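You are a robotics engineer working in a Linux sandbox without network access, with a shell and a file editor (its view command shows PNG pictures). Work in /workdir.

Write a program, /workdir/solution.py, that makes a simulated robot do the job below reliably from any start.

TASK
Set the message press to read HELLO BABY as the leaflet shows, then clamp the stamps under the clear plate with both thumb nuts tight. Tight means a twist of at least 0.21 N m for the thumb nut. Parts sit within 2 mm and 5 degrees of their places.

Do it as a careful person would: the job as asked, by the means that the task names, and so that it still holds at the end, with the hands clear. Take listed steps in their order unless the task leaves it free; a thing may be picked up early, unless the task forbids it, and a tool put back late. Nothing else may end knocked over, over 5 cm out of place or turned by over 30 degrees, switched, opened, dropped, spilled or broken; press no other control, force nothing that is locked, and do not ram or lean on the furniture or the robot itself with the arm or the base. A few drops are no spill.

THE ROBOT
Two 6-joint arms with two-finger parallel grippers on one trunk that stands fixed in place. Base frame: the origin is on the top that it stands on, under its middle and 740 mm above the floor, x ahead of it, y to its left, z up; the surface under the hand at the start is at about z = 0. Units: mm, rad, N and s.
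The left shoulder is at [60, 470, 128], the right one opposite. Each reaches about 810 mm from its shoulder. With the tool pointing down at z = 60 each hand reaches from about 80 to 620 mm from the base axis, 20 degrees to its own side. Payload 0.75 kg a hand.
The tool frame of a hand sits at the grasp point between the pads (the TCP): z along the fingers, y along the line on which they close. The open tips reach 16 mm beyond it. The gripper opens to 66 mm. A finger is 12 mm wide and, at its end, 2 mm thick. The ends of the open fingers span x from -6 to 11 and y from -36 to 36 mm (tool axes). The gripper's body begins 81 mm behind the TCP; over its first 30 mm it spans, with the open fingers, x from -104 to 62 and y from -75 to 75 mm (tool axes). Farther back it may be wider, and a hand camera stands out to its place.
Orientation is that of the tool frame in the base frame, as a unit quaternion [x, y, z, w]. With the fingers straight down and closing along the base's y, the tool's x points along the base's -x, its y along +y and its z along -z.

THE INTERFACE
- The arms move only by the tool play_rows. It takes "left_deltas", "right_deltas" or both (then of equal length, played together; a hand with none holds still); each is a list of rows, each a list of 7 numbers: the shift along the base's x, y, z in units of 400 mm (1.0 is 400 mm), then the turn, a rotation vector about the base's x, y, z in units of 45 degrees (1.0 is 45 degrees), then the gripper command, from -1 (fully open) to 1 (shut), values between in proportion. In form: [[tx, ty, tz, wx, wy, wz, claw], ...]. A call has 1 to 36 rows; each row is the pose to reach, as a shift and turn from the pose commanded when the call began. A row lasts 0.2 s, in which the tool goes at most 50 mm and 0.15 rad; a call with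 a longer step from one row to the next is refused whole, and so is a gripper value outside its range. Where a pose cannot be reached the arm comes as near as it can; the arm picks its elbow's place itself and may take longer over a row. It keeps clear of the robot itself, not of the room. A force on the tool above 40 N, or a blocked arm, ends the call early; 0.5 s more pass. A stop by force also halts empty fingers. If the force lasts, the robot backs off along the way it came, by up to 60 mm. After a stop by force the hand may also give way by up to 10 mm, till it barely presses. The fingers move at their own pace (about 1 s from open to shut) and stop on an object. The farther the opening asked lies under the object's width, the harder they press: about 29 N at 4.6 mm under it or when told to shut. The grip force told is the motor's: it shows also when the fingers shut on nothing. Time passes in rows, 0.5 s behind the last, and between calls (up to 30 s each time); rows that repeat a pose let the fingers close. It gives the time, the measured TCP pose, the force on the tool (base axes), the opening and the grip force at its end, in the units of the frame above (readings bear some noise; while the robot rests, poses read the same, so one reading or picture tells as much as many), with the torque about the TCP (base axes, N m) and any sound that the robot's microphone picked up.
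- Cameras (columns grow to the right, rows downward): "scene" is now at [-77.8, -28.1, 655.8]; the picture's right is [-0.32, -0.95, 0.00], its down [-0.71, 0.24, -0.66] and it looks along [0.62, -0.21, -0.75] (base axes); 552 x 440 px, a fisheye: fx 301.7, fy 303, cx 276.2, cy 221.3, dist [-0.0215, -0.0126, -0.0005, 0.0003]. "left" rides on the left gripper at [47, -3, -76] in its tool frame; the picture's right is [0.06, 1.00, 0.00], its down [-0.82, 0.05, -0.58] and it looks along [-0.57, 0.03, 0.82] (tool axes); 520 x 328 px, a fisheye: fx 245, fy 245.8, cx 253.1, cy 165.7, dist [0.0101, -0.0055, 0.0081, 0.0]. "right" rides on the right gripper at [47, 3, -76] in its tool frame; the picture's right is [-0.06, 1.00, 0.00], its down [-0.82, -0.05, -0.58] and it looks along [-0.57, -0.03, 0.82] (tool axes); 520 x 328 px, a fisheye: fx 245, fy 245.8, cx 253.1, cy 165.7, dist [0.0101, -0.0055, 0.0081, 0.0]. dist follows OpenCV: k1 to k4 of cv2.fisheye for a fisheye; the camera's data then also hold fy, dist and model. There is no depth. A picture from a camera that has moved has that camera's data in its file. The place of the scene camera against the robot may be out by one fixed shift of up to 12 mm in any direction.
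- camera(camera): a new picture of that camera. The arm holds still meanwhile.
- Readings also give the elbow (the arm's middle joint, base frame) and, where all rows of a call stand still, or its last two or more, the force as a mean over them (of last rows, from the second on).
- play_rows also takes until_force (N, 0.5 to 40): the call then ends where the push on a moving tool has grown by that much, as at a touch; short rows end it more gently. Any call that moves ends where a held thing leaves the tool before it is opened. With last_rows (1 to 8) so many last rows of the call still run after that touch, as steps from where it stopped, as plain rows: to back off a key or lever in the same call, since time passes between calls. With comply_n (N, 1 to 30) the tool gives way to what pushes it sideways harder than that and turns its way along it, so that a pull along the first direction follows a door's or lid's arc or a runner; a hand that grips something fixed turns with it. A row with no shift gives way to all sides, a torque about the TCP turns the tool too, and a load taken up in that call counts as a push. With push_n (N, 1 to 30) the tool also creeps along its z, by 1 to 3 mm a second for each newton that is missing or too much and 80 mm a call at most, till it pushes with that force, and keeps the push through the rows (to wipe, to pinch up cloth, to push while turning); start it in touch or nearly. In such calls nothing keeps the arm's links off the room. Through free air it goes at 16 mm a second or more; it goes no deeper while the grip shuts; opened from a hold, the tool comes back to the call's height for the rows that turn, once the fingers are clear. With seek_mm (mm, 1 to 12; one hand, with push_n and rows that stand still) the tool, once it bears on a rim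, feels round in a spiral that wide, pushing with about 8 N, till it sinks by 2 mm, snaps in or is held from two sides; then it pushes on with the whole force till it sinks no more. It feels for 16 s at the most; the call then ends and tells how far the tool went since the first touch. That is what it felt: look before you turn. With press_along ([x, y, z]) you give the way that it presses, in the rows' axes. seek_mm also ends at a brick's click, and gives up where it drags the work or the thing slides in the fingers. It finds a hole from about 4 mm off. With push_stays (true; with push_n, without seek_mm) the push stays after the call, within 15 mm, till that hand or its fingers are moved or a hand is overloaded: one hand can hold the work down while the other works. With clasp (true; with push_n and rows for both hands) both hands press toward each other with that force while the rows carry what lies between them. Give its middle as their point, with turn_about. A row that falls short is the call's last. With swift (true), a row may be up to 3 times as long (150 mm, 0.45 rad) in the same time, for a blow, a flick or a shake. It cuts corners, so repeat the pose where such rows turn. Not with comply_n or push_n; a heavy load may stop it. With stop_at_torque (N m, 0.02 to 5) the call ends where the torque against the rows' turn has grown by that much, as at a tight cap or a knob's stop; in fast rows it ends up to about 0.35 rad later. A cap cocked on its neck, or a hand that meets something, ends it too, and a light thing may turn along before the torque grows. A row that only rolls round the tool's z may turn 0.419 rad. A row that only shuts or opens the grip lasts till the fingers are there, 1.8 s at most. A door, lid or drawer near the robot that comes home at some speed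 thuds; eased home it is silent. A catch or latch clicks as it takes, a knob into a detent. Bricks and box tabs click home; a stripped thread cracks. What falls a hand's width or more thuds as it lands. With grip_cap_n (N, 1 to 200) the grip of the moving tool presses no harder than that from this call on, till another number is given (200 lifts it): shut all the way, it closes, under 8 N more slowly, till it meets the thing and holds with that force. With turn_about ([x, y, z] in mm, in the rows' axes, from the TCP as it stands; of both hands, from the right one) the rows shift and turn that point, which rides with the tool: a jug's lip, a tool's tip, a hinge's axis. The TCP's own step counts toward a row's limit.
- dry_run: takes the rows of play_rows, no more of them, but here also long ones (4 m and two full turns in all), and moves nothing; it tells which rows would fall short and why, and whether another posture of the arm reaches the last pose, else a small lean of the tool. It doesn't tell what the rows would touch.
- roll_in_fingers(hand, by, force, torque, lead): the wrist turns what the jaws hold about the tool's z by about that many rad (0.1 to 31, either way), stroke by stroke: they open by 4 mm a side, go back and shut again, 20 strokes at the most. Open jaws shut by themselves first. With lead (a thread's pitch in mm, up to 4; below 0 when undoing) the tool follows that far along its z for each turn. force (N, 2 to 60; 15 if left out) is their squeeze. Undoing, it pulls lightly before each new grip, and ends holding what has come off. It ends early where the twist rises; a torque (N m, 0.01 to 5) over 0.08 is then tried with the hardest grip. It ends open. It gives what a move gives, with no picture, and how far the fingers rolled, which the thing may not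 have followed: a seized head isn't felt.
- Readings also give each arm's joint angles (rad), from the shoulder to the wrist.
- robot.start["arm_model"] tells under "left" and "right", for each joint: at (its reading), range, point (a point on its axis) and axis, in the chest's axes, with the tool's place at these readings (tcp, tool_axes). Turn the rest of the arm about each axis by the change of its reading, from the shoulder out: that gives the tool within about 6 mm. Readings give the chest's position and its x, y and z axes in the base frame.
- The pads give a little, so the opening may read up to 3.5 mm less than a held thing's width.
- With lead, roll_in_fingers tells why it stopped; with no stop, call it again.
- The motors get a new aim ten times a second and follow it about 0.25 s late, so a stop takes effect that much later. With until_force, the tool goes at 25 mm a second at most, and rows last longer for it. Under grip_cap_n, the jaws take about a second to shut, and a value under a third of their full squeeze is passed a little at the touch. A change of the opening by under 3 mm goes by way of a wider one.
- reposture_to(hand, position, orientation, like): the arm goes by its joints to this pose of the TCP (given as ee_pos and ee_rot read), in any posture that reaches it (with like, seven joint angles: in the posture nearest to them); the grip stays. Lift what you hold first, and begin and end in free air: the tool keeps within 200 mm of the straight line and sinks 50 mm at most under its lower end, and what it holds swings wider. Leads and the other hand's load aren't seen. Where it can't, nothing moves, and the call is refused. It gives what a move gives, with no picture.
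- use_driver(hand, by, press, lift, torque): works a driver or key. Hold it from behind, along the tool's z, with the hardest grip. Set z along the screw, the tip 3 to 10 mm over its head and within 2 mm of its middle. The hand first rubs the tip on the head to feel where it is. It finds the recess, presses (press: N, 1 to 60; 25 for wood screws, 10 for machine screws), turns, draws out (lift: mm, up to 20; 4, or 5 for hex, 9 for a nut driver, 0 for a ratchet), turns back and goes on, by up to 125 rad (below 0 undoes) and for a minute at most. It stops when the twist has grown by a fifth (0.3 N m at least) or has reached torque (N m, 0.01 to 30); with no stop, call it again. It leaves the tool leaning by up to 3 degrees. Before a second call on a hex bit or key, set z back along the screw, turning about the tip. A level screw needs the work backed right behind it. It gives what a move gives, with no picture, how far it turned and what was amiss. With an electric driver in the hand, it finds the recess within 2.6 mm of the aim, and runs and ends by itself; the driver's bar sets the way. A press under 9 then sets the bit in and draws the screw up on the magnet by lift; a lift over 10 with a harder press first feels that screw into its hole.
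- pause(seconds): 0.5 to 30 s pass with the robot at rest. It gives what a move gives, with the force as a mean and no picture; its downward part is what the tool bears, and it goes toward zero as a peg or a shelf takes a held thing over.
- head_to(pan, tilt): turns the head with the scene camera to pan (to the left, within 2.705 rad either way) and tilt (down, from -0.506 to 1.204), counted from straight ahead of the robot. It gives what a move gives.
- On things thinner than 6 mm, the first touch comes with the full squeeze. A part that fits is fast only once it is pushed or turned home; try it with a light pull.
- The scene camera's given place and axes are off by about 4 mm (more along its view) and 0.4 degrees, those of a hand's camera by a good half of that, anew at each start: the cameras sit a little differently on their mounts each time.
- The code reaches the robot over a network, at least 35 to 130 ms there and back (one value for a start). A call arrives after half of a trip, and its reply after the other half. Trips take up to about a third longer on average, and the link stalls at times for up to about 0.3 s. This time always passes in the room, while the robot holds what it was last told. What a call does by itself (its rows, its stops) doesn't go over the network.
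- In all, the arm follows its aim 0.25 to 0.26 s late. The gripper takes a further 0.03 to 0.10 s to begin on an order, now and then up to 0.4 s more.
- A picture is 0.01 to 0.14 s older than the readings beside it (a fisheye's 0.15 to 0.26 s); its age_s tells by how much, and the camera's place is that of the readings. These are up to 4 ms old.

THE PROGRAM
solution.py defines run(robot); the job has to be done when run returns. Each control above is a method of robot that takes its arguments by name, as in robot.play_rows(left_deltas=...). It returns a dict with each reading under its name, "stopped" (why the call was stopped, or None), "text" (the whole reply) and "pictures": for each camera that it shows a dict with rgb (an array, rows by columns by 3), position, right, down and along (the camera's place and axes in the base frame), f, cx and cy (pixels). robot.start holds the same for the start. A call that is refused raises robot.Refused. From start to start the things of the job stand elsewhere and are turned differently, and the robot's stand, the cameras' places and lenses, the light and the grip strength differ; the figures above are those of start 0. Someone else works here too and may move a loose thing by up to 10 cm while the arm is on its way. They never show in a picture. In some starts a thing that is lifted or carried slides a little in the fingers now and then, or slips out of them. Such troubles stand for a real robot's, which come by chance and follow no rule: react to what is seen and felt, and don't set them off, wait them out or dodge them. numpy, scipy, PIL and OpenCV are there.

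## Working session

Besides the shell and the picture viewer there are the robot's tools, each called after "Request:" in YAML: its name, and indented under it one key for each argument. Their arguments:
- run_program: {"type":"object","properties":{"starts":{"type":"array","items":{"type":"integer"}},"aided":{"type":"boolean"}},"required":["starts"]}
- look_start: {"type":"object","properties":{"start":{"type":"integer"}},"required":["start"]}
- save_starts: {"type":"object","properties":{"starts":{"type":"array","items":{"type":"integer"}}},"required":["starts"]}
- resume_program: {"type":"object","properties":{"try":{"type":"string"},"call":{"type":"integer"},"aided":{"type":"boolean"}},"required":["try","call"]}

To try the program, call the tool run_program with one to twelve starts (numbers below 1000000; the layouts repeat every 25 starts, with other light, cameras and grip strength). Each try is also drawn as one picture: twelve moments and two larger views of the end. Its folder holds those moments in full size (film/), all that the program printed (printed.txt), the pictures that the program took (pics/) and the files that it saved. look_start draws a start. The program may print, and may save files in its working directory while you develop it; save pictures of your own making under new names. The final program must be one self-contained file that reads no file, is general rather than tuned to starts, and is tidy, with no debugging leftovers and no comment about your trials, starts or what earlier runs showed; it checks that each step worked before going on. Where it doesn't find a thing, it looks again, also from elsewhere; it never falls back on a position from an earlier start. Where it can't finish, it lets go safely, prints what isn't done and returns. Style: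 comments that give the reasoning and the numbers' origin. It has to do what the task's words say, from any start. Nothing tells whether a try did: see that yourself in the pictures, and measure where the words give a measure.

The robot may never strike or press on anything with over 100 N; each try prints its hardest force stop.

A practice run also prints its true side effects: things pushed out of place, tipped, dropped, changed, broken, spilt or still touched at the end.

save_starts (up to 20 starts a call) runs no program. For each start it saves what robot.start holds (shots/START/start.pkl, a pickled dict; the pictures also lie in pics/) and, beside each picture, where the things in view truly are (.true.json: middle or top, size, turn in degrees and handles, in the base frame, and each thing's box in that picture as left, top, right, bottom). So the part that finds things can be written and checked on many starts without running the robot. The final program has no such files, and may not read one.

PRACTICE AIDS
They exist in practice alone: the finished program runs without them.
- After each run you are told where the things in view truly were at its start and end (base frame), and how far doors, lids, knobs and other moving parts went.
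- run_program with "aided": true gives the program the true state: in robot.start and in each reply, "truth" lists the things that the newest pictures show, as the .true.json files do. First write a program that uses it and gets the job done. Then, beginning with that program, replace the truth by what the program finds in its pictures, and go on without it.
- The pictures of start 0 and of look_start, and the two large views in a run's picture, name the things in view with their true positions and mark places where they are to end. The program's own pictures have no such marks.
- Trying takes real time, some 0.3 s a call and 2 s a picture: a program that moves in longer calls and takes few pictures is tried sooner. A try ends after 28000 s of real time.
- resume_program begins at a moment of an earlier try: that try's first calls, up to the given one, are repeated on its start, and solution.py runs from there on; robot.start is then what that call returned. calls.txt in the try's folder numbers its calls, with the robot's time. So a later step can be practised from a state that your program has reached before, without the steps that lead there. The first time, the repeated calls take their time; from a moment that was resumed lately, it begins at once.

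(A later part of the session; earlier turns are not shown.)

```bash
cd /workdir && cat src/m_job.py
```

```text
# ------------------------------------------------------------------ the job

MESSAGE = "HELLOBABY"       # the leaflet sets it in this order, the far row first, then the plate and the nuts
ON_PLATE = 38.5             # the height of a tight nut's underside
EMPTY = 15.0                # the narrowest thing is 21.5 mm wide
STROKE = 2.9                # the wrist rolls 3.05 rad either way
# The twist has to reach 0.21 N m. The wrist's friction varies by 0.05 N m, so the aim lies well above that;
# weak fingers ride over the nut's lobes first, and then three tries with the lesser value have to do.
TIGHT, ENOUGH = 0.38, 0.27


class Job(Workplace):
    def sight_press(self, arm, view):
        """Where this view shows the press: for the last mm only that counts, not the arm's readings."""
        letters = [(t.placed, t.letter) for t in self.things if t.placed and t.letter]
        hiding = [b for t in self.things if t.placed and not t.letter for b in moved(t.pose, t.opaque)]
        if arm.load is not None:
            hiding += moved(view.pose @ inverse(arm.mount) @ arm.held, arm.load.opaque)
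        guess = inverse(view.pose) @ self.press
        for reaches in ((6, 2, 2), (14, 6, 2, 2)):
            fit = view.fit(press_lines(inverse(guess)[:3, 3], letters), guess, spread(reaches[0] / 2.5, 0.015), reaches,
                           others=moved(inverse(view.pose), hiding))
            note("  press", fit.quality, fit.count, to_twist(inverse(guess) @ fit.pose))  # DEV
            if fit.quality > 0.5:
                return view.pose @ fit.pose
        raise Trouble(f"the {arm.name} hand's camera does not find the press")

    def sight_load(self, arm, view, may_turn=True):
        """Where the load lies in the fingers. Between flat pads it can only slide along them and turn on them."""
        if arm.opening < EMPTY:
            raise Trouble(f"the {arm.load} has slipped out of the fingers")
        tool, turn, fits = view.pose @ inverse(arm.mount), np.kron(np.eye(2), arm.held[:3, :3]), []
        # It stayed, it slid, or it turned too; the freer a fit is, the better it has to do.
        for mm, rad, reaches, handicap in ((1.2, 0.015, (5, 2, 2), 0), (5, 0.015, (14, 6, 2, 2), 0.08),
                                           (5, 0.2, (14, 6, 2, 2), 0.2))[:2 + may_turn]:
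            prior = turn.T @ spread((mm, 0.7, mm), (0.02, rad, 0.02)) @ turn
            p, quality = arm.load.fit(view, tool @ arm.held, prior, reaches)
            fits.append((quality - handicap, quality, inverse(tool) @ p))
        _, quality, held = max(fits, key=lambda fit: fit[0])
        note("  load", fits[0][1], quality, to_twist(inverse(arm.held) @ held), arm.opening, [round(f[1], 2) for f in fits])  # DEV
        if quality > 0.45:
            arm.held = held

    def pick(self, thing, move):
        """Takes the thing up. Gives False if the last look shows that it needs another plan."""
        arm, grasp, letter, p = move.arm, move.grasp, thing.letter, thing.pose
        self.use(arm)
        self.space(arm).travel(raised(p @ grasp.tool, HOVER), move.opening)
        for _ in range(3):
            before, p = p, self.measure(thing, arm.look(), 14)
            if p is None:
                self.lose(thing, thing.pose)
                raise Trouble(f"the {thing} is no longer where it was")
            tool, off = p @ grasp.tool, to_twist(inverse(before @ grasp.tool) @ p @ grasp.tool)
            cost, opening = effort(Space(arm, self.boxes(thing)), thing.pose, grasp)
            if cost == np.inf or thing.letter != letter or np.linalg.norm(off[3:]) > 15 * DEG:
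                return False
            if np.linalg.norm(off[:3]) < 4 and opening == arm.asked:
                break
            arm.go(raised(tool, HOVER), opening=opening)
        if arm.lower(tool) > 3.5:
            raise Trouble(f"the fingers met something above the {thing}")
        arm.grip(0)
        note("gripped", thing, arm.opening, arm.held_up)  # DEV
        if abs(arm.opening + 0.8 - grasp.width) > 2.5:
            raise Trouble(f"the fingers closed to {arm.opening} mm at the {thing}")
        arm.load, arm.held = thing, inverse(grasp.tool)
        arm.go(raised(tool, HOVER))
        self.sight_load(arm, arm.look())
        return True

    def let_go(self, arm):
        """Opens by little, so that the fingers stay clear of the neighbours, and draws straight up."""
        if arm.load is not None:
            arm.load.pose, arm.load = arm.pose_at(arm.reading()) @ arm.held, None
        arm.grip(min(arm.opening + 9, FULL_OPENING) if arm.asked == 0 else arm.asked)
        arm.follow([arm.q] + (arm.straight(arm.q, raised(arm.pose, 35)) or Space(arm, self.boxes()).aloft(arm.q) or [arm.q]))

    def put_down(self, arm, p):
        """Feels for the table in steps of 3 mm, about 8 N each, as its height is known only to a few mm."""
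        self.space(arm).travel(raised(p @ inverse(arm.held), 20))
        self.sight_load(arm, arm.look())
        for depth in range(1, 14, 3):
            arm.go(raised(p @ inverse(arm.held), -depth), touching=True)
            note("  down", depth, arm.held_up)  # DEV
            if arm.held_up > 2.5 or arm.bears:
                break
        arm.go(raised(arm.pose, max(arm.held_up - 1.5, 0)), touching=True)
        self.let_go(arm)

    def push(self, arm, seat, tool):
        """Sends the tool there. Gives whether the load has passed the rim of its seat, and how far off it is."""
        arm.go(tool, touching=True)
        view = arm.look()
        # Down here the load's lower edges blend with the deck, and they alone would tell a turn.
        self.sight_load(arm, view, may_turn=False)
        there = inverse(self.sight_press(arm, view)) @ view.pose @ inverse(arm.mount) @ arm.held
        note("insert", to_twist(inverse(seat) @ there), arm.held_up)  # DEV
        return apply(inverse(seat) @ there, arm.load.feet)[:, 2].max() < arm.load.entry - 2.1, (there - seat)[:3, 3]

    def insert(self, arm, seat):
        """Lowers the load into its seat (press frame), which takes it within about 1 mm.

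        The soft arm lands some tenths of a mm off, anew each time, so a miss is lifted and tried again.
        """
        thing, random, offset = arm.load, np.random.default_rng(), np.zeros(3)
        self.space(arm).travel(raised(self.press @ seat @ inverse(arm.held), thing.entry + 13))
        for attempt in range(8):
            view = arm.look()
            self.sight_load(arm, view)
            if apply(seat @ inverse(arm.held), TIPS)[2] < DECK - 1:
                raise Trouble(f"the {thing} lies too deep in the fingers")
            goal = self.sight_press(arm, view) @ pose(offset) @ seat @ inverse(arm.held)
            note("attempt", attempt, apply(seat @ inverse(arm.held), TIPS)[2] - DECK)  # DEV
            # A mm of command beyond the rim presses with 2.5 N. The arm may stop short, hence the further pushes.
            height = thing.entry - 4.2
            for count in range(4):
                inside, miss = self.push(arm, seat, raised(goal, height))
                if inside or count and arm.bears:
                    break
                height -= 2.8 + np.clip(miss[2] - thing.entry, 0, 3)
            # A load let go on the rim would tip, so a second picture has to agree.
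            if inside and self.push(arm, seat, raised(goal, min(height, -0.5)))[0]:
                return
            offset = (0.5 * (offset - miss) + random.normal(0, 0.1 * attempt, 3)) * (1, 1, 0)
            arm.go(raised(goal, thing.entry + 13))
        raise Trouble(f"the {thing} does not go into its place")

    def seated(self, thing, view):
        """Whether the view, if there is one, shows the thing in the place where it has been set."""
        p = None if view is None else thing.seated(view, self.sight_press(self.active, view) @ thing.seat(thing.placed))
        if p is not None:
            thing.pose, thing.measured = p, True
        return p is not None

    def confirm(self, thing, view=None):
        """Checks a placed thing. Unless this view or two of three close looks show it seated, it counts as loose."""
        if self.seated(thing, view):
            return True
        votes = collections.Counter()
        for turn in (0, 120, 240):
            if 2 not in votes.values():
                view = self.look_at(thing.middle[:3, 3], 75, yaws=[turn + d for d in (0, 50, -50)])
                votes[self.seated(thing, view)] += 1
        if votes[True] < 2:
            print(f"the {thing} is not seen in its place")
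            thing.placed, thing.measured, thing.looks, self.lost = None, False, 0, thing.pose
        return votes[True] == 2

    def recover(self):
        """After a mishap: what is still held goes onto a free spot, and the hand draws up."""
        arm = self.active
        if arm is None:
            return
        thing = arm.load
        if thing is not None and thing.placed:
            arm.load = None
        elif thing is not None:
            arm.grip(0)
            if arm.opening < EMPTY:
                arm.load = None
                self.lose(thing, arm.pose)
        if arm.load is not None:
            space, grasp = Space(arm, self.boxes(thing)), Grasp(inverse(arm.held), arm.opening, 0)
            boxes = self.boxes(thing) + robot_boxes(self.arms)
            for stance in stances(thing):
                for _, p in free_spots(thing, boxes, stance, lambda spot: 0.004 * apart(spot, arm.pose)):
                    if effort(space, p, grasp)[0] < 20:
                        return self.put_down(arm, p)
        self.let_go(arm)

    def bring(self, thing, move, at):
        """Carries out a move. Gives whether the thing is now seen in its place."""
        arm = move.arm
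        note("MOVE", thing, thing.pose[:3, 3], move.arm.name, move.cost, move.opening, move.final, move.end[:2, 3])  # DEV
        if not self.pick(thing, move):
            return False
        if not move.final:
            self.put_down(arm, move.end)
            return False
        self.insert(arm, inverse(self.press) @ move.end)
        thing.placed = at
        if isinstance(thing, Nut):
            # The thread takes under the light push, before the fingers let go.
            arm.roll(STROKE, 0.25, touching=True, stop_at_torque=0.3)
        self.let_go(arm)
        return self.confirm(thing, arm.look())

    def advance(self, kind, letter, at):
        """Brings a thing one move nearer to this place of the press. Gives it once it is there."""
        for thing in self.things:
            if thing.placed == at:
                return thing
        seat, things = self.press @ kind.seat(at), self.provide(kind, letter)
        if not things:
            raise Unfinished(f"no {kind.__name__.lower()} {letter or ''} was found")
        for thing in things:
            # It may have dropped into its place, and a nut there must not be pulled at.
            if thing.letter == letter and np.abs(thing.offset(seat, thing.pose) / (4, 4, 3, 0.1, 0.1, 0.1)).max() < 1:
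                thing.placed = at
                if self.confirm(thing):
                    return thing
        move, thing = min(((plan(t, seat, self.arms, self.boxes(t), self.active), t) for t in things),
                          key=lambda found: found[0].cost)
        if move.cost == np.inf:
            self.lose(thing, thing.pose)
            raise Trouble(f"the fingers find no room at the {thing}")
        try:
            return self.bring(thing, move, at) and thing
        except Trouble:
            thing.failed[move.arm.name, id(move.grasp)] += 1
            raise

    def persist(self, step, tries, failure):
        """Repeats a step till it gives a result, with the hand set free after each mishap."""
        for _ in range(tries):
            checkpoint(self)  # DEV
            try:
                if result := step():
                    return result
            except (Trouble, self.robot.Refused) as trouble:
                print(trouble)
                note("TROUBLE", trouble)  # DEV
                with contextlib.suppress(Trouble, self.robot.Refused):
                    self.recover()
        raise Unfinished(failure)

    def set_part(self, kind, letter, at):
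        return self.persist(functools.partial(self.advance, kind, letter, at), 25,
                            f"the {kind.__name__.lower()} {letter or ''} is not in its place")

    def set_message(self):
        stamps = [self.set_part(Stamp, letter, at) for letter, at in zip(MESSAGE, POCKETS)]
        # With the rows along the hand's x, the fingers hide none of them.
        view = self.look_at(apply(self.press, DECK * UP), 90, yaws=yaw_of(self.press) / DEG + np.array([90, 270]))
        return all([self.confirm(stamp, view) for stamp in stamps])

    def wound_back(self, arm, p):
        """Of the eight grasps of a nut at p, the one that leaves the wrist the longest stroke."""
        tools = [p @ grasp.tool for grasp in Nut.grasps if not grasp.drawback]
        reached = [(arm.link.hand * q[5], tool) for tool in tools if (q := arm.joints_for(tool)) is not None]
        if not reached:
            raise Trouble(f"the {arm.name} arm does not reach the nut")
        return min(reached, key=lambda found: found[0])[1]

    def grip_nut(self, arm, nut):
        """Takes the nut on its stud from just above it. Gives how high it still stands over the plate."""
        view = arm.look()
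        press, p = self.sight_press(arm, view), self.measure(nut, view, 8)
        there = None if p is None else inverse(press) @ p
        if there is None or apart(there, flat(*nut.placed)) > 2.5:
            self.confirm(nut)
            raise Trouble("the nut is not seen on its stud")
        tool = self.wound_back(arm, press @ flat(*there[:3, 3], yaw_of(there)))
        arm.lower(tool)
        arm.grip(0)
        note("regrip", there[:3, 3], tilt_of(there) / DEG, yaw_of(there) / DEG % 45, arm.opening, arm.rolled, arm.held_up)  # DEV
        if abs(arm.opening - 26) > 3:
            raise Trouble(f"the fingers closed to {arm.opening} mm at the nut")
        return there[2, 3] - ON_PLATE

    def turn_nut(self, arm, gap):
        """One stroke. Gives the greatest twist that the nut has withstood in it.

        The thread advances 1 mm a turn, and the gap may be overrated by 1.5 mm; from there on the wrist goes in steps.
        Once the nut bears, its twist grows by 0.8 N m a radian.
        """
        gripped, first, most = arm.opening, arm.rolled, 0.0
        if gap > 1.6:
            arm.roll(min(arm.rolled + (gap - 1.5) * math.tau, STROKE), 0.25, touching=True, stop_at_torque=0.3)
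            arm.idle.append(arm.twist)
        while arm.rolled < STROKE - 0.05 and most < TIGHT and (most < 0.12 or arm.opening < gripped + 0.9):
            step = 0.04 if gap == -1 and arm.rolled < first + 0.15 else 0.4 if most < 0.12 and gap > -1 else 0.1
            arm.roll(min(arm.rolled + step, STROKE), 0.1, touching=True)
            twist = arm.twist - np.median(arm.idle)
            note("  twist", arm.rolled, arm.twist, twist, arm.opening)  # DEV
            if twist < 0.1 and most < 0.2:
                arm.idle.append(arm.twist)
            most = max(most, twist)
        return most

    def tighten(self, at):
        """Turns the nut on this stud till it is tight. Gives the twist that it withstands."""
        nut, twists = self.set_part(Nut, None, at), []
        arm = min(self.arms, key=lambda a: apart(nut.pose, pose(a.shoulder)))
        self.use(arm)
        self.space(arm).travel(raised(self.wound_back(arm, self.press @ flat(*at, nut.pose[2, 3])), HOVER), 44)
        for _ in range(16):
            gap = self.grip_nut(arm, nut)
            # Should the stroke be stopped, the next one goes in small steps.
            bore, nut.bears = nut.bears, True
            twists.append(self.turn_nut(arm, -1 if bore else gap))
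            nut.bears = twists[-1] > 0.2
            arm.grip(44)
            # A rolling wrist lets the other joints creep, so the readings say nothing about the command here.
            arm.go(raised(arm.pose, HOVER), touching=True)
            if twists[-1] > TIGHT or sum(twist > ENOUGH for twist in twists) >= 3:
                return max(twists)
            arm.roll(-2.55, 0.4, touching=True)
        raise Trouble("the nut does not get tight")

    def work(self):
        self.persist(self.prepare, 4, "the press could not be made out")
        self.persist(self.take_inventory, 8, "the things on the table could not be made out")
        self.persist(self.set_message, 3, "the message does not read right")
        self.set_part(Plate, None, (0, 0))
        # One nut may ease the other, so each is tried a second time.
        for at in STUDS + STUDS[::-1]:
            twist = self.persist(functools.partial(self.tighten, at), 4, "a nut is not tight")
            print(f"the nut at y = {at[1]} withstands {twist:.2f} N m")

    def leave(self):
        """Lets go of what is still held, and parks the hands."""
        if self.active is not None and self.active.load is not None:
            self.recover()
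        self.use(None)
        return True
```

```bash
cd /workdir && cat src/i_find.py src/j_things.py src/k_plan.py
```

```text
# ------------------------------------------------------------------ things in a hand's picture (poses on the map)

GRAIN = 0.5         # mm a pixel of a straightened patch


def straightened(view, p, half):
    """The picture's part on the plane z = 0 of p, out to half either way; x runs down the rows."""
    steps = np.arange(-half, half + GRAIN / 2, GRAIN)
    pixels = view.pixels(apply(p, np.stack(np.meshgrid(steps, steps, [0.0], indexing="ij"), axis=-1)[:, :, 0]))
    return view.sample(view.rgb, pixels), view.shows(pixels)


def inked(view, p, half):
    """Ink is a narrow line that is darker, above all in green, than what lies on both sides of it."""
    rgb, shown = straightened(view, p, half)
    red, green, blue = np.moveaxis(np.log(rgb + 8), -1, 0)
    dark = cv2.morphologyEx(green, cv2.MORPH_BLACKHAT, np.ones((9, 9), np.uint8))
    pink = cv2.GaussianBlur(red + blue - 2 * green, (0, 0), 1.5)
    return np.clip(dark, 0, 0.7) * np.clip((pink - np.median(pink[shown])) / 0.15 + 0.2, 0, 1) * shown if shown.any() else 0 * dark


@functools.cache
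def letter_patch(letter, degrees):
    patch = np.zeros((8 * 49, 8 * 49), np.uint8)
    for stroke in strokes(letter):
        points = (stroke @ rot((0, 0, degrees * DEG)).T)[:, 1::-1] / GRAIN * 8 + 195.5
        cv2.polylines(patch, [points.round().astype(np.int32)], False, 255, 27)
    return cv2.GaussianBlur(cv2.resize(patch, (49, 49), interpolation=cv2.INTER_AREA).astype(np.float32), (0, 0), 1)


def best_letter(view, face, reach, turns):
    """(likeness, letter, pose of the face) of the letter that is most like the ink within reach of face."""
    ink, best = inked(view, face, 12 + reach), (0.0, None, face)
    # A faint noise floor keeps blank patches from matching by chance.
    ink = (ink + 0.02 * (np.indices(ink.shape).sum(axis=0) % 2)).astype(np.float32)
    steps = np.arange(-reach, reach + GRAIN / 2, GRAIN)
    for letter, degrees in itertools.product(LETTERS, turns):
        scores = cv2.matchTemplate(ink, letter_patch(letter, degrees), cv2.TM_CCOEFF_NORMED)
        row, col = np.unravel_index(scores.argmax(), scores.shape)
        if scores[row, col] > best[0]:
            best = (float(scores[row, col]), letter, face @ flat(steps[row], steps[col], 0, degrees * DEG))
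    return best


def fit_stamp(view, guess, letter, prior, reaches=(6, 2, 2)):
    """Fits a stamp, with the prior's axes in the middle of its head. Gives its pose and the fit's quality."""
    middle = HEAD[0]
    samples = placed(inverse(middle), stamp_lines(letter, tilt_of(guess) > 0.6))
    fit = view.fit(samples, inverse(view.pose) @ guess @ middle, prior, reaches, moved(inverse(middle), [HEAD, FOOT]))
    return view.pose @ fit.pose @ inverse(middle), fit.quality


def fit_askew(view, guess, letter, tight, loose):
    """Fits a stamp with a tight prior on its lean, and with a loose one, which has to do clearly better.

    Seen from straight above, the faint lower edges fold onto the strong upper ones; that proves nothing.
    """
    plain, askew = fit_stamp(view, guess, letter, tight), fit_stamp(view, guess, letter, loose, (8, 4, 2, 2))
    leans = np.linalg.norm(rotvec(inverse(plain[0]) @ askew[0])) > 6 * DEG
    return askew if leans and askew[1] > plain[1] + 0.06 and face_shown(view, askew[0]) < math.cos(14 * DEG) else plain


def face_shown(view, p):
    """The cosine of the angle under which the camera sees a stamp's face."""
    return float(unit(view.pose[:3, 3] - apply(p, (0, 0, FACE))) @ p[:3, 2])


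def read_face(view, p):
    """(likeness, letter, pose) from the face of a stamp whose head has been fitted either way round."""
    likeness, letter, face = best_letter(view, p @ pose((0, 0, FACE)), 1.5, (0, 180))
    return likeness, letter, p if face[:3, 0] @ p[:3, 0] > 0 else p @ flat(0, 0, 0, math.pi)


def find_upright(view, place, reach):
    """(pose, letter) of a stamp that shows its letter within reach of place, or None."""
    likeness, letter, face = best_letter(view, flat(*place[:2], place[2] + FACE), reach, range(0, 360, 8))
    if likeness < 0.5:
        return None
    p = face @ pose((0, 0, -FACE))
    for _ in range(2):
        # It may stand askew on the edge of something.
        p, quality = fit_askew(view, p, letter, *(spread((3, 3, 4), (lean, lean, 0.1)) for lean in (0.015, 0.2)))
        before = letter
        likeness, letter, p = read_face(view, p)
        note("  upright", before, letter, likeness, quality, tilt_of(p) / DEG)  # DEV
        if letter == before and likeness > 0.7 and quality > 0.45:
            return p, letter
    return None


def pink_middle(view, place, reach, least):
    """The middle of the patch nearest to place that is pinker than its surroundings by least, or None."""
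    half = reach + 30
    rgb, shown = straightened(view, pose(place), half)
    red, green, blue = np.moveaxis(np.log(cv2.GaussianBlur(rgb, (0, 0), 2) + 8), -1, 0)
    pink = red + blue - 2 * green
    if not shown.any():
        return None
    pink = np.clip(pink - np.median(pink[shown & (pink > np.percentile(pink[shown], 40))]), 0, 2 * least) * shown
    pink = cv2.GaussianBlur(pink, (0, 0), 7 / GRAIN)
    offsets = np.moveaxis(np.indices(pink.shape), 0, -1) * GRAIN - half
    peaks = offsets[(pink == ndimage.maximum_filter(pink, 21)) & (pink > 0.6 * least)]
    peaks = [peak for peak in peaks if np.hypot(*peak) < reach]
    return place + (*min(peaks, key=np.linalg.norm), 0) if peaks else None


def resting(p, body, floor):
    """The pose, raised or lowered till the body's lowest corner is on the floor."""
    return raised(p, floor - corners(moved(p, body))[:, 2].min())


def find_tipped(view, place, reach, known):
    """(pose, letter or None) of a stamp that lies on a side or on its face near place, or None.

    From some sides several poses fit about as well, so the known one is given a head start.
    """
    def fitted(p, reaches):
        return fit_stamp(view, p, None, spread(4, np.where(np.abs(p[2, :3]) > 0.5, 0.12, 0.015)), reaches)

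    middle = pink_middle(view, place + 18 * UP, reach, 0.04)
    if middle is None:
        return None
    guesses = [flat(*middle[:2], 0, yaw * DEG) @ pose(axes=rot(np.array(tip) * DEG)) @ pose((0, 0, -12))
               for tip, yaws in (((90, 0, 0), 360), ((0, 90, 0), 360), ((180, 0, 0), 180)) for yaw in range(0, yaws, 15)]
    found = sorted((fitted(resting(p, [HEAD, FOOT], place[2]), (7, 2)) for p in guesses), key=lambda item: -item[1])
    starts = [(p, 0.0) for p, _ in found[:8]]
    if tilt_of(known) > 45 * DEG:
        starts.append((fitted(known, (7, 2))[0], 0.15))
    ranked = []
    for start, lead in starts:
        p, quality = fitted(start, (2, 2))
        likeness, letter, turned = read_face(view, p) if face_shown(view, p) > 0.25 else (0.4, None, p)
        # A face in view has to show a letter.
        ranked.append((quality + lead + 0.4 * (likeness - 0.4), turned, letter if likeness > 0.7 else None))
    ranked.sort(key=lambda item: -item[0])
    note("  tipped", [(round(s, 2), l, np.round(p[:3, 2], 1).tolist()) for s, p, l in ranked[:4]])  # DEV
    return ranked[0][1:] if ranked[0][0] > 0.45 else None


def fit_round(view, guess, model, prior, reaches=(6, 2, 2), start=None):
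    """Fits a nut or the plate, whose outlines depend on where the camera is. Gives the pose and the quality."""
    guess, start = (None if p is None else inverse(view.pose) @ p for p in (guess, start))
    fit = view.fit(model(inverse(guess if start is None else start)[:3, 3]), guess, prior, reaches, start=start)
    return view.pose @ fit.pose, fit.quality


def find_nut(view, place, reach):
    middle = pink_middle(view, place + 12 * UP, reach, 0.3)
    if middle is None:
        return None
    p, quality = max((fit_round(view, flat(*middle[:2], place[2], yaw * DEG), nut_lines, spread(3, (0.015, 0.015, 0.15)),
                                (8, 4, 2, 2)) for yaw in (0, 15, 30)), key=lambda found: found[1])
    note("  nut", quality)  # DEV
    return p if quality > 0.55 else None


def find_plate(view, guess):
    p, quality = max((fit_round(view, guess, functools.partial(plate_lines, dark=dark),
                                spread((7, 7, 4), (0.015, 0.015, 0.05)), (18, 8, 4, 2, 2)) for dark in (True, False)),
                     key=lambda found: found[1])
    note("  plate", quality)  # DEV
    return p if quality > 0.6 else None


# ------------------------------------------------------------------ the loose things and their grasps

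# The tool's pose in the thing's frame, the width gripped, and what it adds to the cost of setting the thing home.
Grasp = collections.namedtuple("Grasp", "tool width drawback")
PITCHES = (0, 12, -12, 25, -25, 38, -38)


def tips_at(height, yaw, pitch, depth=0.0, aside=0.0):
    """The tool that closes level on a point of a thing's axis, with its tips so far beyond and beside it."""
    return pose((0, 0, height)) @ hand_down(yaw * DEG) @ pose(axes=rot((0, pitch * DEG, 0))) @ pose((aside, 0, depth) - TIPS)


class Thing:
    """A loose thing. Till a hand's camera has measured it, only its place is known, to about 10 mm.

    body: its boxes. turns: its symmetries. height: of its seat on the press. entry: how far above that it bears on
    a rim when it misses. feet: where it would bear. placed: the place on the press where it has been set, or None.
    """

    letter, feet, turns = None, [(0, 0, 0)], (0, 180)

    def __init__(self, p, strength=1.0):
        self.pose, self.strength = p, strength
        self.measured, self.placed, self.looks, self.failed = False, None, 0, collections.Counter()

    def __str__(self):
        return " ".join(filter(None, (type(self).__name__.lower(), self.letter)))

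    @classmethod
    def seat(cls, at):
        return flat(*at, cls.height)

    @property
    def middle(self):
        return self.pose @ self.body[0][0]

    @property
    def opaque(self):
        return self.body

    def boxes(self):
        if self.measured:
            return moved(self.pose, self.body)
        return [box(self.pose, (-19, -19, 0), (19, 19, 28))] if self.strength > SURE else []

    def outline(self):
        """Points all over the body, 12 mm apart at the most, so that no other thing fits between them."""
        return np.vstack([apply(middle, list(itertools.product(*(np.linspace(-h, h, 2 + int(h / 6)) for h in half))))
                          for middle, half in self.body])

    def offset(self, seat, p):
        return min((to_twist(inverse(seat) @ other) for other in self.alike(p)), key=lambda off: abs(off[5]))

    def alike(self, p):
        return [p @ flat(0, 0, 0, turn * DEG) for turn in self.turns]

    def nearest(self, p):
        """Of the poses that look like p, the one nearest to the pose known so far."""
        return max(self.alike(p), key=lambda other: np.sum(other[:3, :3] * self.pose[:3, :3]))

    def seated(self, view, seat):
        """The pose at which the view shows the thing in its seat, to the task's 2 mm and 5 degrees, or None."""
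        self.pose = self.nearest(seat)
        p = self.find(view, seat[:3, 3], 8)
        off = np.full(6, np.inf) if p is None else self.offset(seat, p)
        note("seated?", self, off)  # DEV
        return p if np.abs(off[:3]).max() < 2 and np.linalg.norm(off[3:]) < 5 * DEG else None


class Stamp(Thing):
    body, height, entry = [HEAD, FOOT], SEAT, 5.1
    # Seated, the upper 11 mm of the head stand above the deck, and the rows leave room only across the long side.
    # A lying stamp is taken 3 mm higher, to pass over the 12 mm high tray that it may lie against.
    grasps = [Grasp(tips_at(13.5, yaw, side + pitch, -1 - abs(pitch) / 30 - 3 * bool(side % 180 and abs(pitch) < 30)),
                    25.7 if yaw % 180 else 21.5, 0 if yaw % 180 and not side and abs(pitch) < 30 else np.inf)
              for yaw in range(0, 360, 90) for side in range(0, 360, 90) for pitch in PITCHES]

    @property
    def turns(self):
        return (0, 180) if self.letter in (None, "H", "O") else (0,)

    def find(self, view, place, reach):
        p, letter = find_upright(view, place, reach) or find_tipped(view, place, reach, self.pose) or (None, None)
        if p is None:
            return None
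        known, self.letter = self.letter, letter
        p, self.letter = self.nearest(p), letter or known
        return p

    def fit(self, view, guess, prior, reaches):
        return fit_stamp(view, guess, self.letter, prior, reaches)

    def seated(self, view, seat):
        """A pocket leaves 0.7 mm and 2 degrees of play. A stamp on its rim is higher, and so seems to stand aside."""
        p, quality = self.fit(view, seat, spread((0.6, 0.6, 0.3), (0.01, 0.01, 0.025)), (4, 2, 2))
        likeness, letter, p = read_face(view, p)
        off = self.offset(seat, p)
        note("seated?", self, letter, likeness, quality, off)  # DEV
        reads = letter == self.letter and likeness > 0.85 and quality > 0.55
        return p if reads and math.hypot(*off[:2]) < 0.9 and abs(off[5]) < 2 * DEG else None


class Nut(Thing):
    # A nut sinks 4.4 mm onto its stud before the thread takes.
    body, height, entry, turns, bears = column(np.eye(4), 14, 0, 15), 45.4, 4.4, range(0, 360, 45), False
    # Each pad takes two lobes, 11 mm apart; it is that wide only from 2 mm behind its tip on.
    grasps = [Grasp(tips_at(10, yaw + 22.5, pitch, 6 - abs(pitch) / 12, 0.5), 26.4, np.inf if pitch else 0)
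              for yaw in range(0, 360, 45) for pitch in PITCHES]

    def offset(self, seat, p):
        """On its stud, a nut may be turned anyhow, and lower by any way."""
        off = super().offset(seat, p)
        return np.r_[off[:2], max(off[2], 0), off[3:5], 0]

    def find(self, view, place, reach):
        p = find_nut(view, place, reach)
        return None if p is None else self.nearest(p)

    def fit(self, view, guess, prior, reaches):
        return fit_round(view, guess, nut_lines, prior, reaches)


class Plate(Thing):
    body, opaque, height, entry, feet = [KNOB, SHEET], [KNOB], 33.5, 15.5, [(*at, 0) for at in STUDS]
    # Fingers that close along the plate keep it from tipping on one stud, and the camera sees both its ends.
    grasps = [Grasp(tips_at(28, yaw, pitch, 5), 27.4, 1.5 * abs(math.sin(yaw * DEG)))
              for yaw in range(0, 360, 30) for pitch in PITCHES]

    def boxes(self):
        return moved(self.pose, self.body)

    def find(self, view, place, reach):
        return find_plate(view, self.pose)

    def fit(self, view, guess, prior, reaches):
        return fit_round(view, guess, plate_lines, prior, reaches)


# ------------------------------------------------------------------ choosing the arm, the grasp and a place to regrasp

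HOVER = 27.0        # from this far above a grasp the camera sees the thing between the fingers
RELAY_COST = 3.0    # putting down and regrasping: worse than a lean of 12 degrees, better than one of 25
SPOTS = [flat(x, y) for x in range(60, 481, 20) for y in range(-420, 421, 20)]

# One carry, to the thing's seat (final) or to a place on the table.
Move = collections.namedtuple("Move", "cost arm grasp opening end final")


def lean_cost(tool):
    """The hand's body meets the table at a lean of 57 degrees toward its camera, or of 41 away from it."""
    lean = math.acos(np.clip(-tool[2, 2], -1, 1)) / DEG
    return 0.5 * (lean / 12) ** 2 if lean < (56 if tool[2, 0] < 0 else 42) else np.inf


def effort(space, p, grasp):
    """(cost, opening of the fingers) to take or leave a thing at p with this grasp."""
    tool, best = p @ grasp.tool, (np.inf, None)
    q = space.arm.joints_for(tool, 0.1) if lean_cost(tool) < np.inf else None
    above = None if q is None else space.arm.joints_for(raised(tool, HOVER), 0.07)
    if above is None:
        return best
    cost = lean_cost(tool) + 0.05 * abs(q[5]) + 4 * max(0, 0.6 + space.arm.link.crank - above[2])
    for play, drawback in ((15, 0), (10, 0.6), (7, 2)):
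        room, body = space.gaps(q, grasp.width + play)
        if room > 1.5 and body > 5:
            best = min(best, (cost + drawback + max(0, 4.5 - room) + 0.1 * max(0, 30 - body), grasp.width + play))
        if room > 4.5:
            break
    return best


def cheapest(p, options, bound):
    """(cost, option) of the best of the options (cost so far, space, grasp), sorted by cost, at p."""
    best = (bound, None)
    for option in options:
        cost, space, grasp = option[:3]
        if cost + lean_cost(p @ grasp.tool) < best[0]:
            best = min(best, (cost + effort(space, p, grasp)[0], option), key=lambda found: found[0])
    return best


def stances(thing):
    """The ways in which a thing can rest on the table, upright first."""
    tips = ((90, 0, 0), (-90, 0, 0), (0, 90, 0), (0, -90, 0), (180, 0, 0)) if isinstance(thing, Stamp) else ()
    return [np.eye(4)] + [resting(pose(axes=rot(np.array(tip) * DEG)) @ inverse(HEAD[0]), thing.body, 0) for tip in tips]


def free_spots(thing, boxes, stance, detour):
    """(cost, pose) of places on the table with room round the thing, the cheapest first."""
    outline = apply(stance, thing.outline())
    inner = np.abs(outline[:, :2]).max(axis=0).min()
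    ranked = [(detour(spot) + 0.04 * max(0, 40 - room), spot) for spot in SPOTS
              if (room := clearance(apply(spot, [(0, 0, 5), (0, 0, 25)]), boxes) - inner) > 14]
    for cost, spot in sorted(ranked, key=lambda item: item[0]):
        for yaw in range(0, 360, 30):
            p = spot @ flat(0, 0, 0, yaw * DEG)
            if clearance(apply(p, outline), boxes) > 12:
                yield cost, p @ stance


def regrasp(thing, seat, stance, starts, ends, boxes, best):
    """A move that is cheaper than best, if there is one, to a spot where one of the ends can take the thing on."""
    least = [min((cost + lean_cost(stance @ grasp.tool) for cost, _, grasp, *_ in options), default=np.inf)
             for options in (starts, ends)]
    for cost, p in free_spots(thing, boxes, stance, lambda spot: 0.002 * (apart(spot, thing.pose) + apart(spot, seat))):
        cost += RELAY_COST
        if cost + least[0] + min(least[1], 40) >= best.cost - 0.3:
            break
        # Where none can, the thing is at least brought nearer.
        cost += cheapest(p, ends, min(40 + 0.05 * apart(p, seat), best.cost - cost - least[0]))[0]
        first, option = cheapest(p, starts, best.cost - cost - 0.01)
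        if option is not None:
            best = Move(cost + first, option[1].arm, option[2], option[3], p, False)
    return best


def plan(thing, seat, arms, boxes, active):
    """The first move of the cheapest way to bring a thing to its seat; its cost is infinite if there is none."""
    starts, ends, flips, best = [], [], [], Move(np.inf, *[None] * 5)
    for space, grasp in itertools.product([Space(arm, boxes) for arm in arms], thing.grasps):
        start, opening = effort(space, thing.pose, grasp)
        start += 0.5 * (space.arm is not active) + 12 * thing.failed[space.arm.name, id(grasp)]
        end, goal = min(((grasp.drawback + effort(space, p, grasp)[0], p) for p in thing.alike(seat)
                         if grasp.drawback < np.inf), key=lambda found: found[0], default=(np.inf, None))
        starts.append((start, space, grasp, opening))
        ends.append((end, space, grasp))
        flips.append((lean_cost(grasp.tool), space, grasp))
        if start + end < best.cost:
            best = Move(start + end, space.arm, grasp, opening, goal, True)
    starts, ends, flips = (sorted((option for option in options if option[0] < np.inf), key=lambda option: option[0])
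                           for options in (starts, ends, flips))
    boxes = boxes + robot_boxes(arms)
    best = regrasp(thing, seat, np.eye(4), starts, ends, boxes, best) if ends else best
    if best.cost == np.inf and tilt_of(thing.pose) > 45 * DEG:
        # A stamp that cannot be stood up from where it lies is first laid on a side in the open.
        for side in stances(thing)[1:]:
            best = regrasp(thing, seat, side, starts, flips, boxes, best)
    return best
```

```bash
cd /workdir && cat z_head.txt z_run.py x_main.py x_drop.py; cat src/f_survey.py
```

```text
"""Sets the message press to HELLO BABY and clamps the stamps with the clear plate and both thumb nuts.

The scene camera gives a rough map of the table. Each arm then learns its own errors from pictures of the press,
and every grasp and every insertion is aimed by fitting outline models to a fresh picture of the hand's camera.
"""


def run(robot):
    job = Job(robot)
    try:
        job.work()
        print("The press reads HELLO BABY, and both nuts are tight.")
    except Exception as reason:
        print(f"Not done: {reason}. The steps after that one are not done either.")
    with contextlib.suppress(Unfinished):
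        job.persist(job.leave, 3, "the hand is not parked")


def run(robot):
    R,_,save=devrun.install(globals(),robot);job=None
    try:
        job=devrun.restore(globals(),R)
        if job is None: job=Job(R)
        else: job.prepare=job.take_inventory=lambda:True
        try:
            job.work();print("DONE")
        except Unfinished as reason:
            print("not done:",reason)
        job.leave()
    finally: save(job)


def run(robot):
    """dev: opens the fingers in the middle of some carries, to practise the recovery"""
    R,_,save=devrun.install(globals(),robot);job=None
    rng=np.random.default_rng();state=dict(n=0)
    travel=Space.travel
    def travel2(self,p,opening=None):
        arm=self.arm;t=arm.load
        chance={'Stamp':0.12,'Plate':0.3,'Nut':0.3}.get(type(t).__name__,0)
        if t is not None and state['n']<3 and rng.random()<chance:
            goal=arm.joints_for(p,0.02)
            if goal is not None:
                state['n']+=1
                leg=self.route(goal,arm.opening)[0];k=max(1,int(len(leg)*rng.uniform(0.1,1.05)))
                arm.follow([arm.q]+leg[:k]);w=arm.opening
                arm.grip(w+12);arm.grip(w+12);
                note("DROPPED",t,arm.pose[:3,3],arm.reply.get('sound'));print("(dropped",t,np.round(arm.pose[:3,3]),")")
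                arm.grip(0);arm.lose_track()
                raise Trouble("the arm was stopped: the held thing left")
        return travel(self,p,opening)
    Space.travel=travel2
    try:
        job=devrun.restore(globals(),R)
        if job is None: job=Job(R)
        else: job.prepare=job.take_inventory=lambda:True;state['n']=9
        try:
            job.work();print("DONE")
        except Unfinished as reason:
            print("not done:",reason)
        job.leave()
    finally: save(job)


# ------------------------------------------------------------------ the table, from the scene camera

CELL = 2.0                                  # mm a cell of the map; the picture resolves about as much
MAP = np.stack(np.meshgrid(np.arange(-200, 760, CELL), np.arange(-660, 660, CELL), indexing="ij"), axis=-1)
SURE = 0.035                                # a patch this pink is most likely a stamp; fainter ones are mostly glare


def tints(rgb, table):
    """Lightness, teal, pink and blue against the table's colour, as log ratios: free of light and colour cast."""
    red, green, blue = np.moveaxis(np.log((rgb + 8) / (table + 8)), -1, 0)
    return (red + green + blue) / 3, green - red, red + blue - 2 * green, blue - red


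def matches(layer, parts, yaw):
    """The layer's weighted means over groups of rectangles (x0, x1, y0, y1), laid at each cell with this yaw."""
    reach = max(math.hypot(max(map(abs, r[:2])), max(map(abs, r[2:]))) for _, group in parts for r in group)
    steps = np.arange(-int(reach / CELL) - 1, int(reach / CELL) + 2) * CELL
    x, y = np.moveaxis(np.stack(np.meshgrid(steps, steps, indexing="ij"), axis=-1) @ rot((0, 0, yaw))[:2, :2], -1, 0)
    kernel = np.zeros(x.shape, np.float32)
    for weight, group in parts:
        inside = np.any([(x > x0) & (x < x1) & (y > y0) & (y < y1) for x0, x1, y0, y1 in group], axis=0)
        kernel += weight * inside / inside.sum()
    return cv2.filter2D(layer.astype(np.float32), -1, kernel, borderType=cv2.BORDER_CONSTANT)


def best_match(layer, parts, yaws, bonus=0.0):
    """The best score of a pattern, and its pose."""
    best = (-np.inf, None)
    for yaw in np.asarray(yaws) * DEG:
        scores = matches(layer, parts, yaw) + bonus
        cell = np.unravel_index(scores.argmax(), scores.shape)
        best = max(best, (scores[cell], flat(*MAP[cell], 0, yaw)), key=lambda found: found[0])
    return best


def mirrored(*rectangles):
    return [(*sorted((a * x0, a * x1)), *sorted((b * y0, b * y1)))
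            for x0, x1, y0, y1 in rectangles for a in (1, -1) for b in (1, -1)]


class Survey:
    """What one picture shows, read off maps of the table from straight above."""

    def __init__(self, view):
        self.view = view
        middle = (np.abs(MAP[..., 0] - 230) < 300) & (np.abs(MAP[..., 1]) < 450)
        pixels = self.pixels(0)
        self.table = np.median(view.sample(view.rgb, pixels)[middle & view.shows(pixels)], axis=0)

    def pixels(self, height):
        return self.view.pixels(np.dstack([MAP, np.full(MAP.shape[:2], float(height))]))

    def maps(self, height):
        pixels = self.pixels(height)
        shown = self.view.shows(pixels)
        return [layer * shown for layer in tints(self.view.sample(self.view.rgb, pixels), self.table)]

    def teal(self, height):
        light, teal, _, _ = self.maps(height)
        return np.clip((teal - 0.08) / 0.1, 0, 1) * (light > -0.7)

    def cover(self, boxes):
        """From here on, what these boxes hide in the picture is left out."""
        mask = np.zeros(self.view.grey.shape, np.uint8)
        shares = np.array(list(itertools.product((-1, 1), np.linspace(-1, 1, 5), np.linspace(-1, 1, 5))))
        for middle, half in boxes:
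            outline = self.view.pixels(apply(middle, shares * half))
            cv2.fillConvexPoly(mask, cv2.convexHull(outline.round().astype(np.int32)), 1)
        self.view.covered = self.view.covered | (mask > 0)

    def press(self):
        """The press, by the four teal brackets round its grey deck."""
        parts = ((1, mirrored((44, 55, 76, 112), (24, 55, 100, 112))),
                 (-1, mirrored((0, 41, 0, 97), (0, 60, 0, 70), (0, 18, 0, 118))))
        score, p = best_match(self.teal(20), parts, range(-45, 46, 3))
        if score < 0.25:
            return None
        guess = inverse(self.view.pose) @ p
        fit = self.view.fit(press_lines(inverse(guess)[:3, 3]), guess, spread((3, 3, 8), (1e-4, 1e-4, 0.03)), (2, 2, 2))
        return self.view.pose @ fit.pose

    def trays(self):
        """The trays are the large teal patches: 104 x 148 mm, less their pockets."""
        count, labels, stats, _ = cv2.connectedComponentsWithStats((self.teal(12) > 0.5).astype(np.uint8))
        found = []
        for label in range(1, count):
            if 7000 < stats[label, cv2.CC_STAT_AREA] * CELL ** 2 < 30000:
                middle, size, angle = cv2.minAreaRect(MAP[labels == label].astype(np.float32))
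                found.append(box(flat(*middle, 0, angle * DEG), (-size[0] / 2, -size[1] / 2, 0),
                                 (size[0] / 2, size[1] / 2, 12)))
        return found

    def leaflet(self):
        """The leaflet's lower edge: a step to lighter and bluer paper, 420 mm long, with print behind it."""
        light, _, _, blue = self.maps(0)
        # Dark places, as the parked hands, are no paper.
        usable = ndimage.minimum_filter(self.view.shows(self.pixels(0)) & (light > -0.8), 7, mode="constant")
        step = sum(np.clip((np.roll(layer, -3, axis=0) - np.roll(layer, 3, axis=0)) / 0.05, -1, 1) / 2
                   for layer in (light, blue))
        grain = np.clip(np.abs(light - cv2.GaussianBlur(light, (0, 0), 3)) / 0.04 - 0.3, 0, 1)
        printed = matches(grain * usable, ((1, [(30, 110, -170, 170)]), (-1, [(-40, -15, -170, 170)])), 0)
        parts = ((1, [(-4, 4, -210, 210)]), (-0.5, [(-4, 4, -294, -214), (-4, 4, 214, 294)]))
        score, p = best_match(step * usable, parts, np.arange(-30, 30.1, 1.5), np.minimum(printed, 0.4))
        return p if score > 0.95 else None

    def plate(self):
        """On the table the plate looks dark, with a teal knob in its middle."""
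        dark = np.clip((-self.maps(2)[0] - 0.2) / 0.3, 0, 1)
        knob = matches(self.teal(28), ((1, [(-9, 9, -9, 9)]),), 0)
        parts = ((1, mirrored((0, 38, 30, 98))), (-1, mirrored((42, 54, 0, 110), (0, 54, 102, 114))))
        score, p = best_match(dark, parts, range(0, 180, 4), 0.5 * knob)
        return p if score > 0.9 else None

    def small_things(self):
        """(strength, kind, pose) of each pink patch: a nut is vivid, a stamp faint but for its letter."""
        light, _, pink, _ = self.maps(17)
        pink = cv2.GaussianBlur(pink * (light > -0.9), (0, 0), 0.8)
        vivid = cv2.GaussianBlur(np.clip(pink, 0, 0.6), (0, 0), 3)
        faint = np.clip(pink, 0, 0.2)
        # Whatever is wider than 60 mm is light or floor, not a thing.
        faint -= cv2.morphologyEx(cv2.GaussianBlur(faint, (0, 0), 2), cv2.MORPH_OPEN, np.ones((30, 30), np.uint8))
        faint = cv2.GaussianBlur(faint, (0, 0), 3.5)
        found = []
        for kind, layer, least, width in (("nut", vivid, 0.33, 26), ("stamp", faint, 0.02, 22)):
            peaks = (layer == ndimage.maximum_filter(layer, 9)) & (layer > least)
            for strength, place in sorted(zip(layer[peaks], map(tuple, MAP[peaks])), reverse=True):
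                if all(apart(flat(*place), p) > width for _, _, p in found):
                    found.append((float(strength), kind, flat(*place)))
        return found
```

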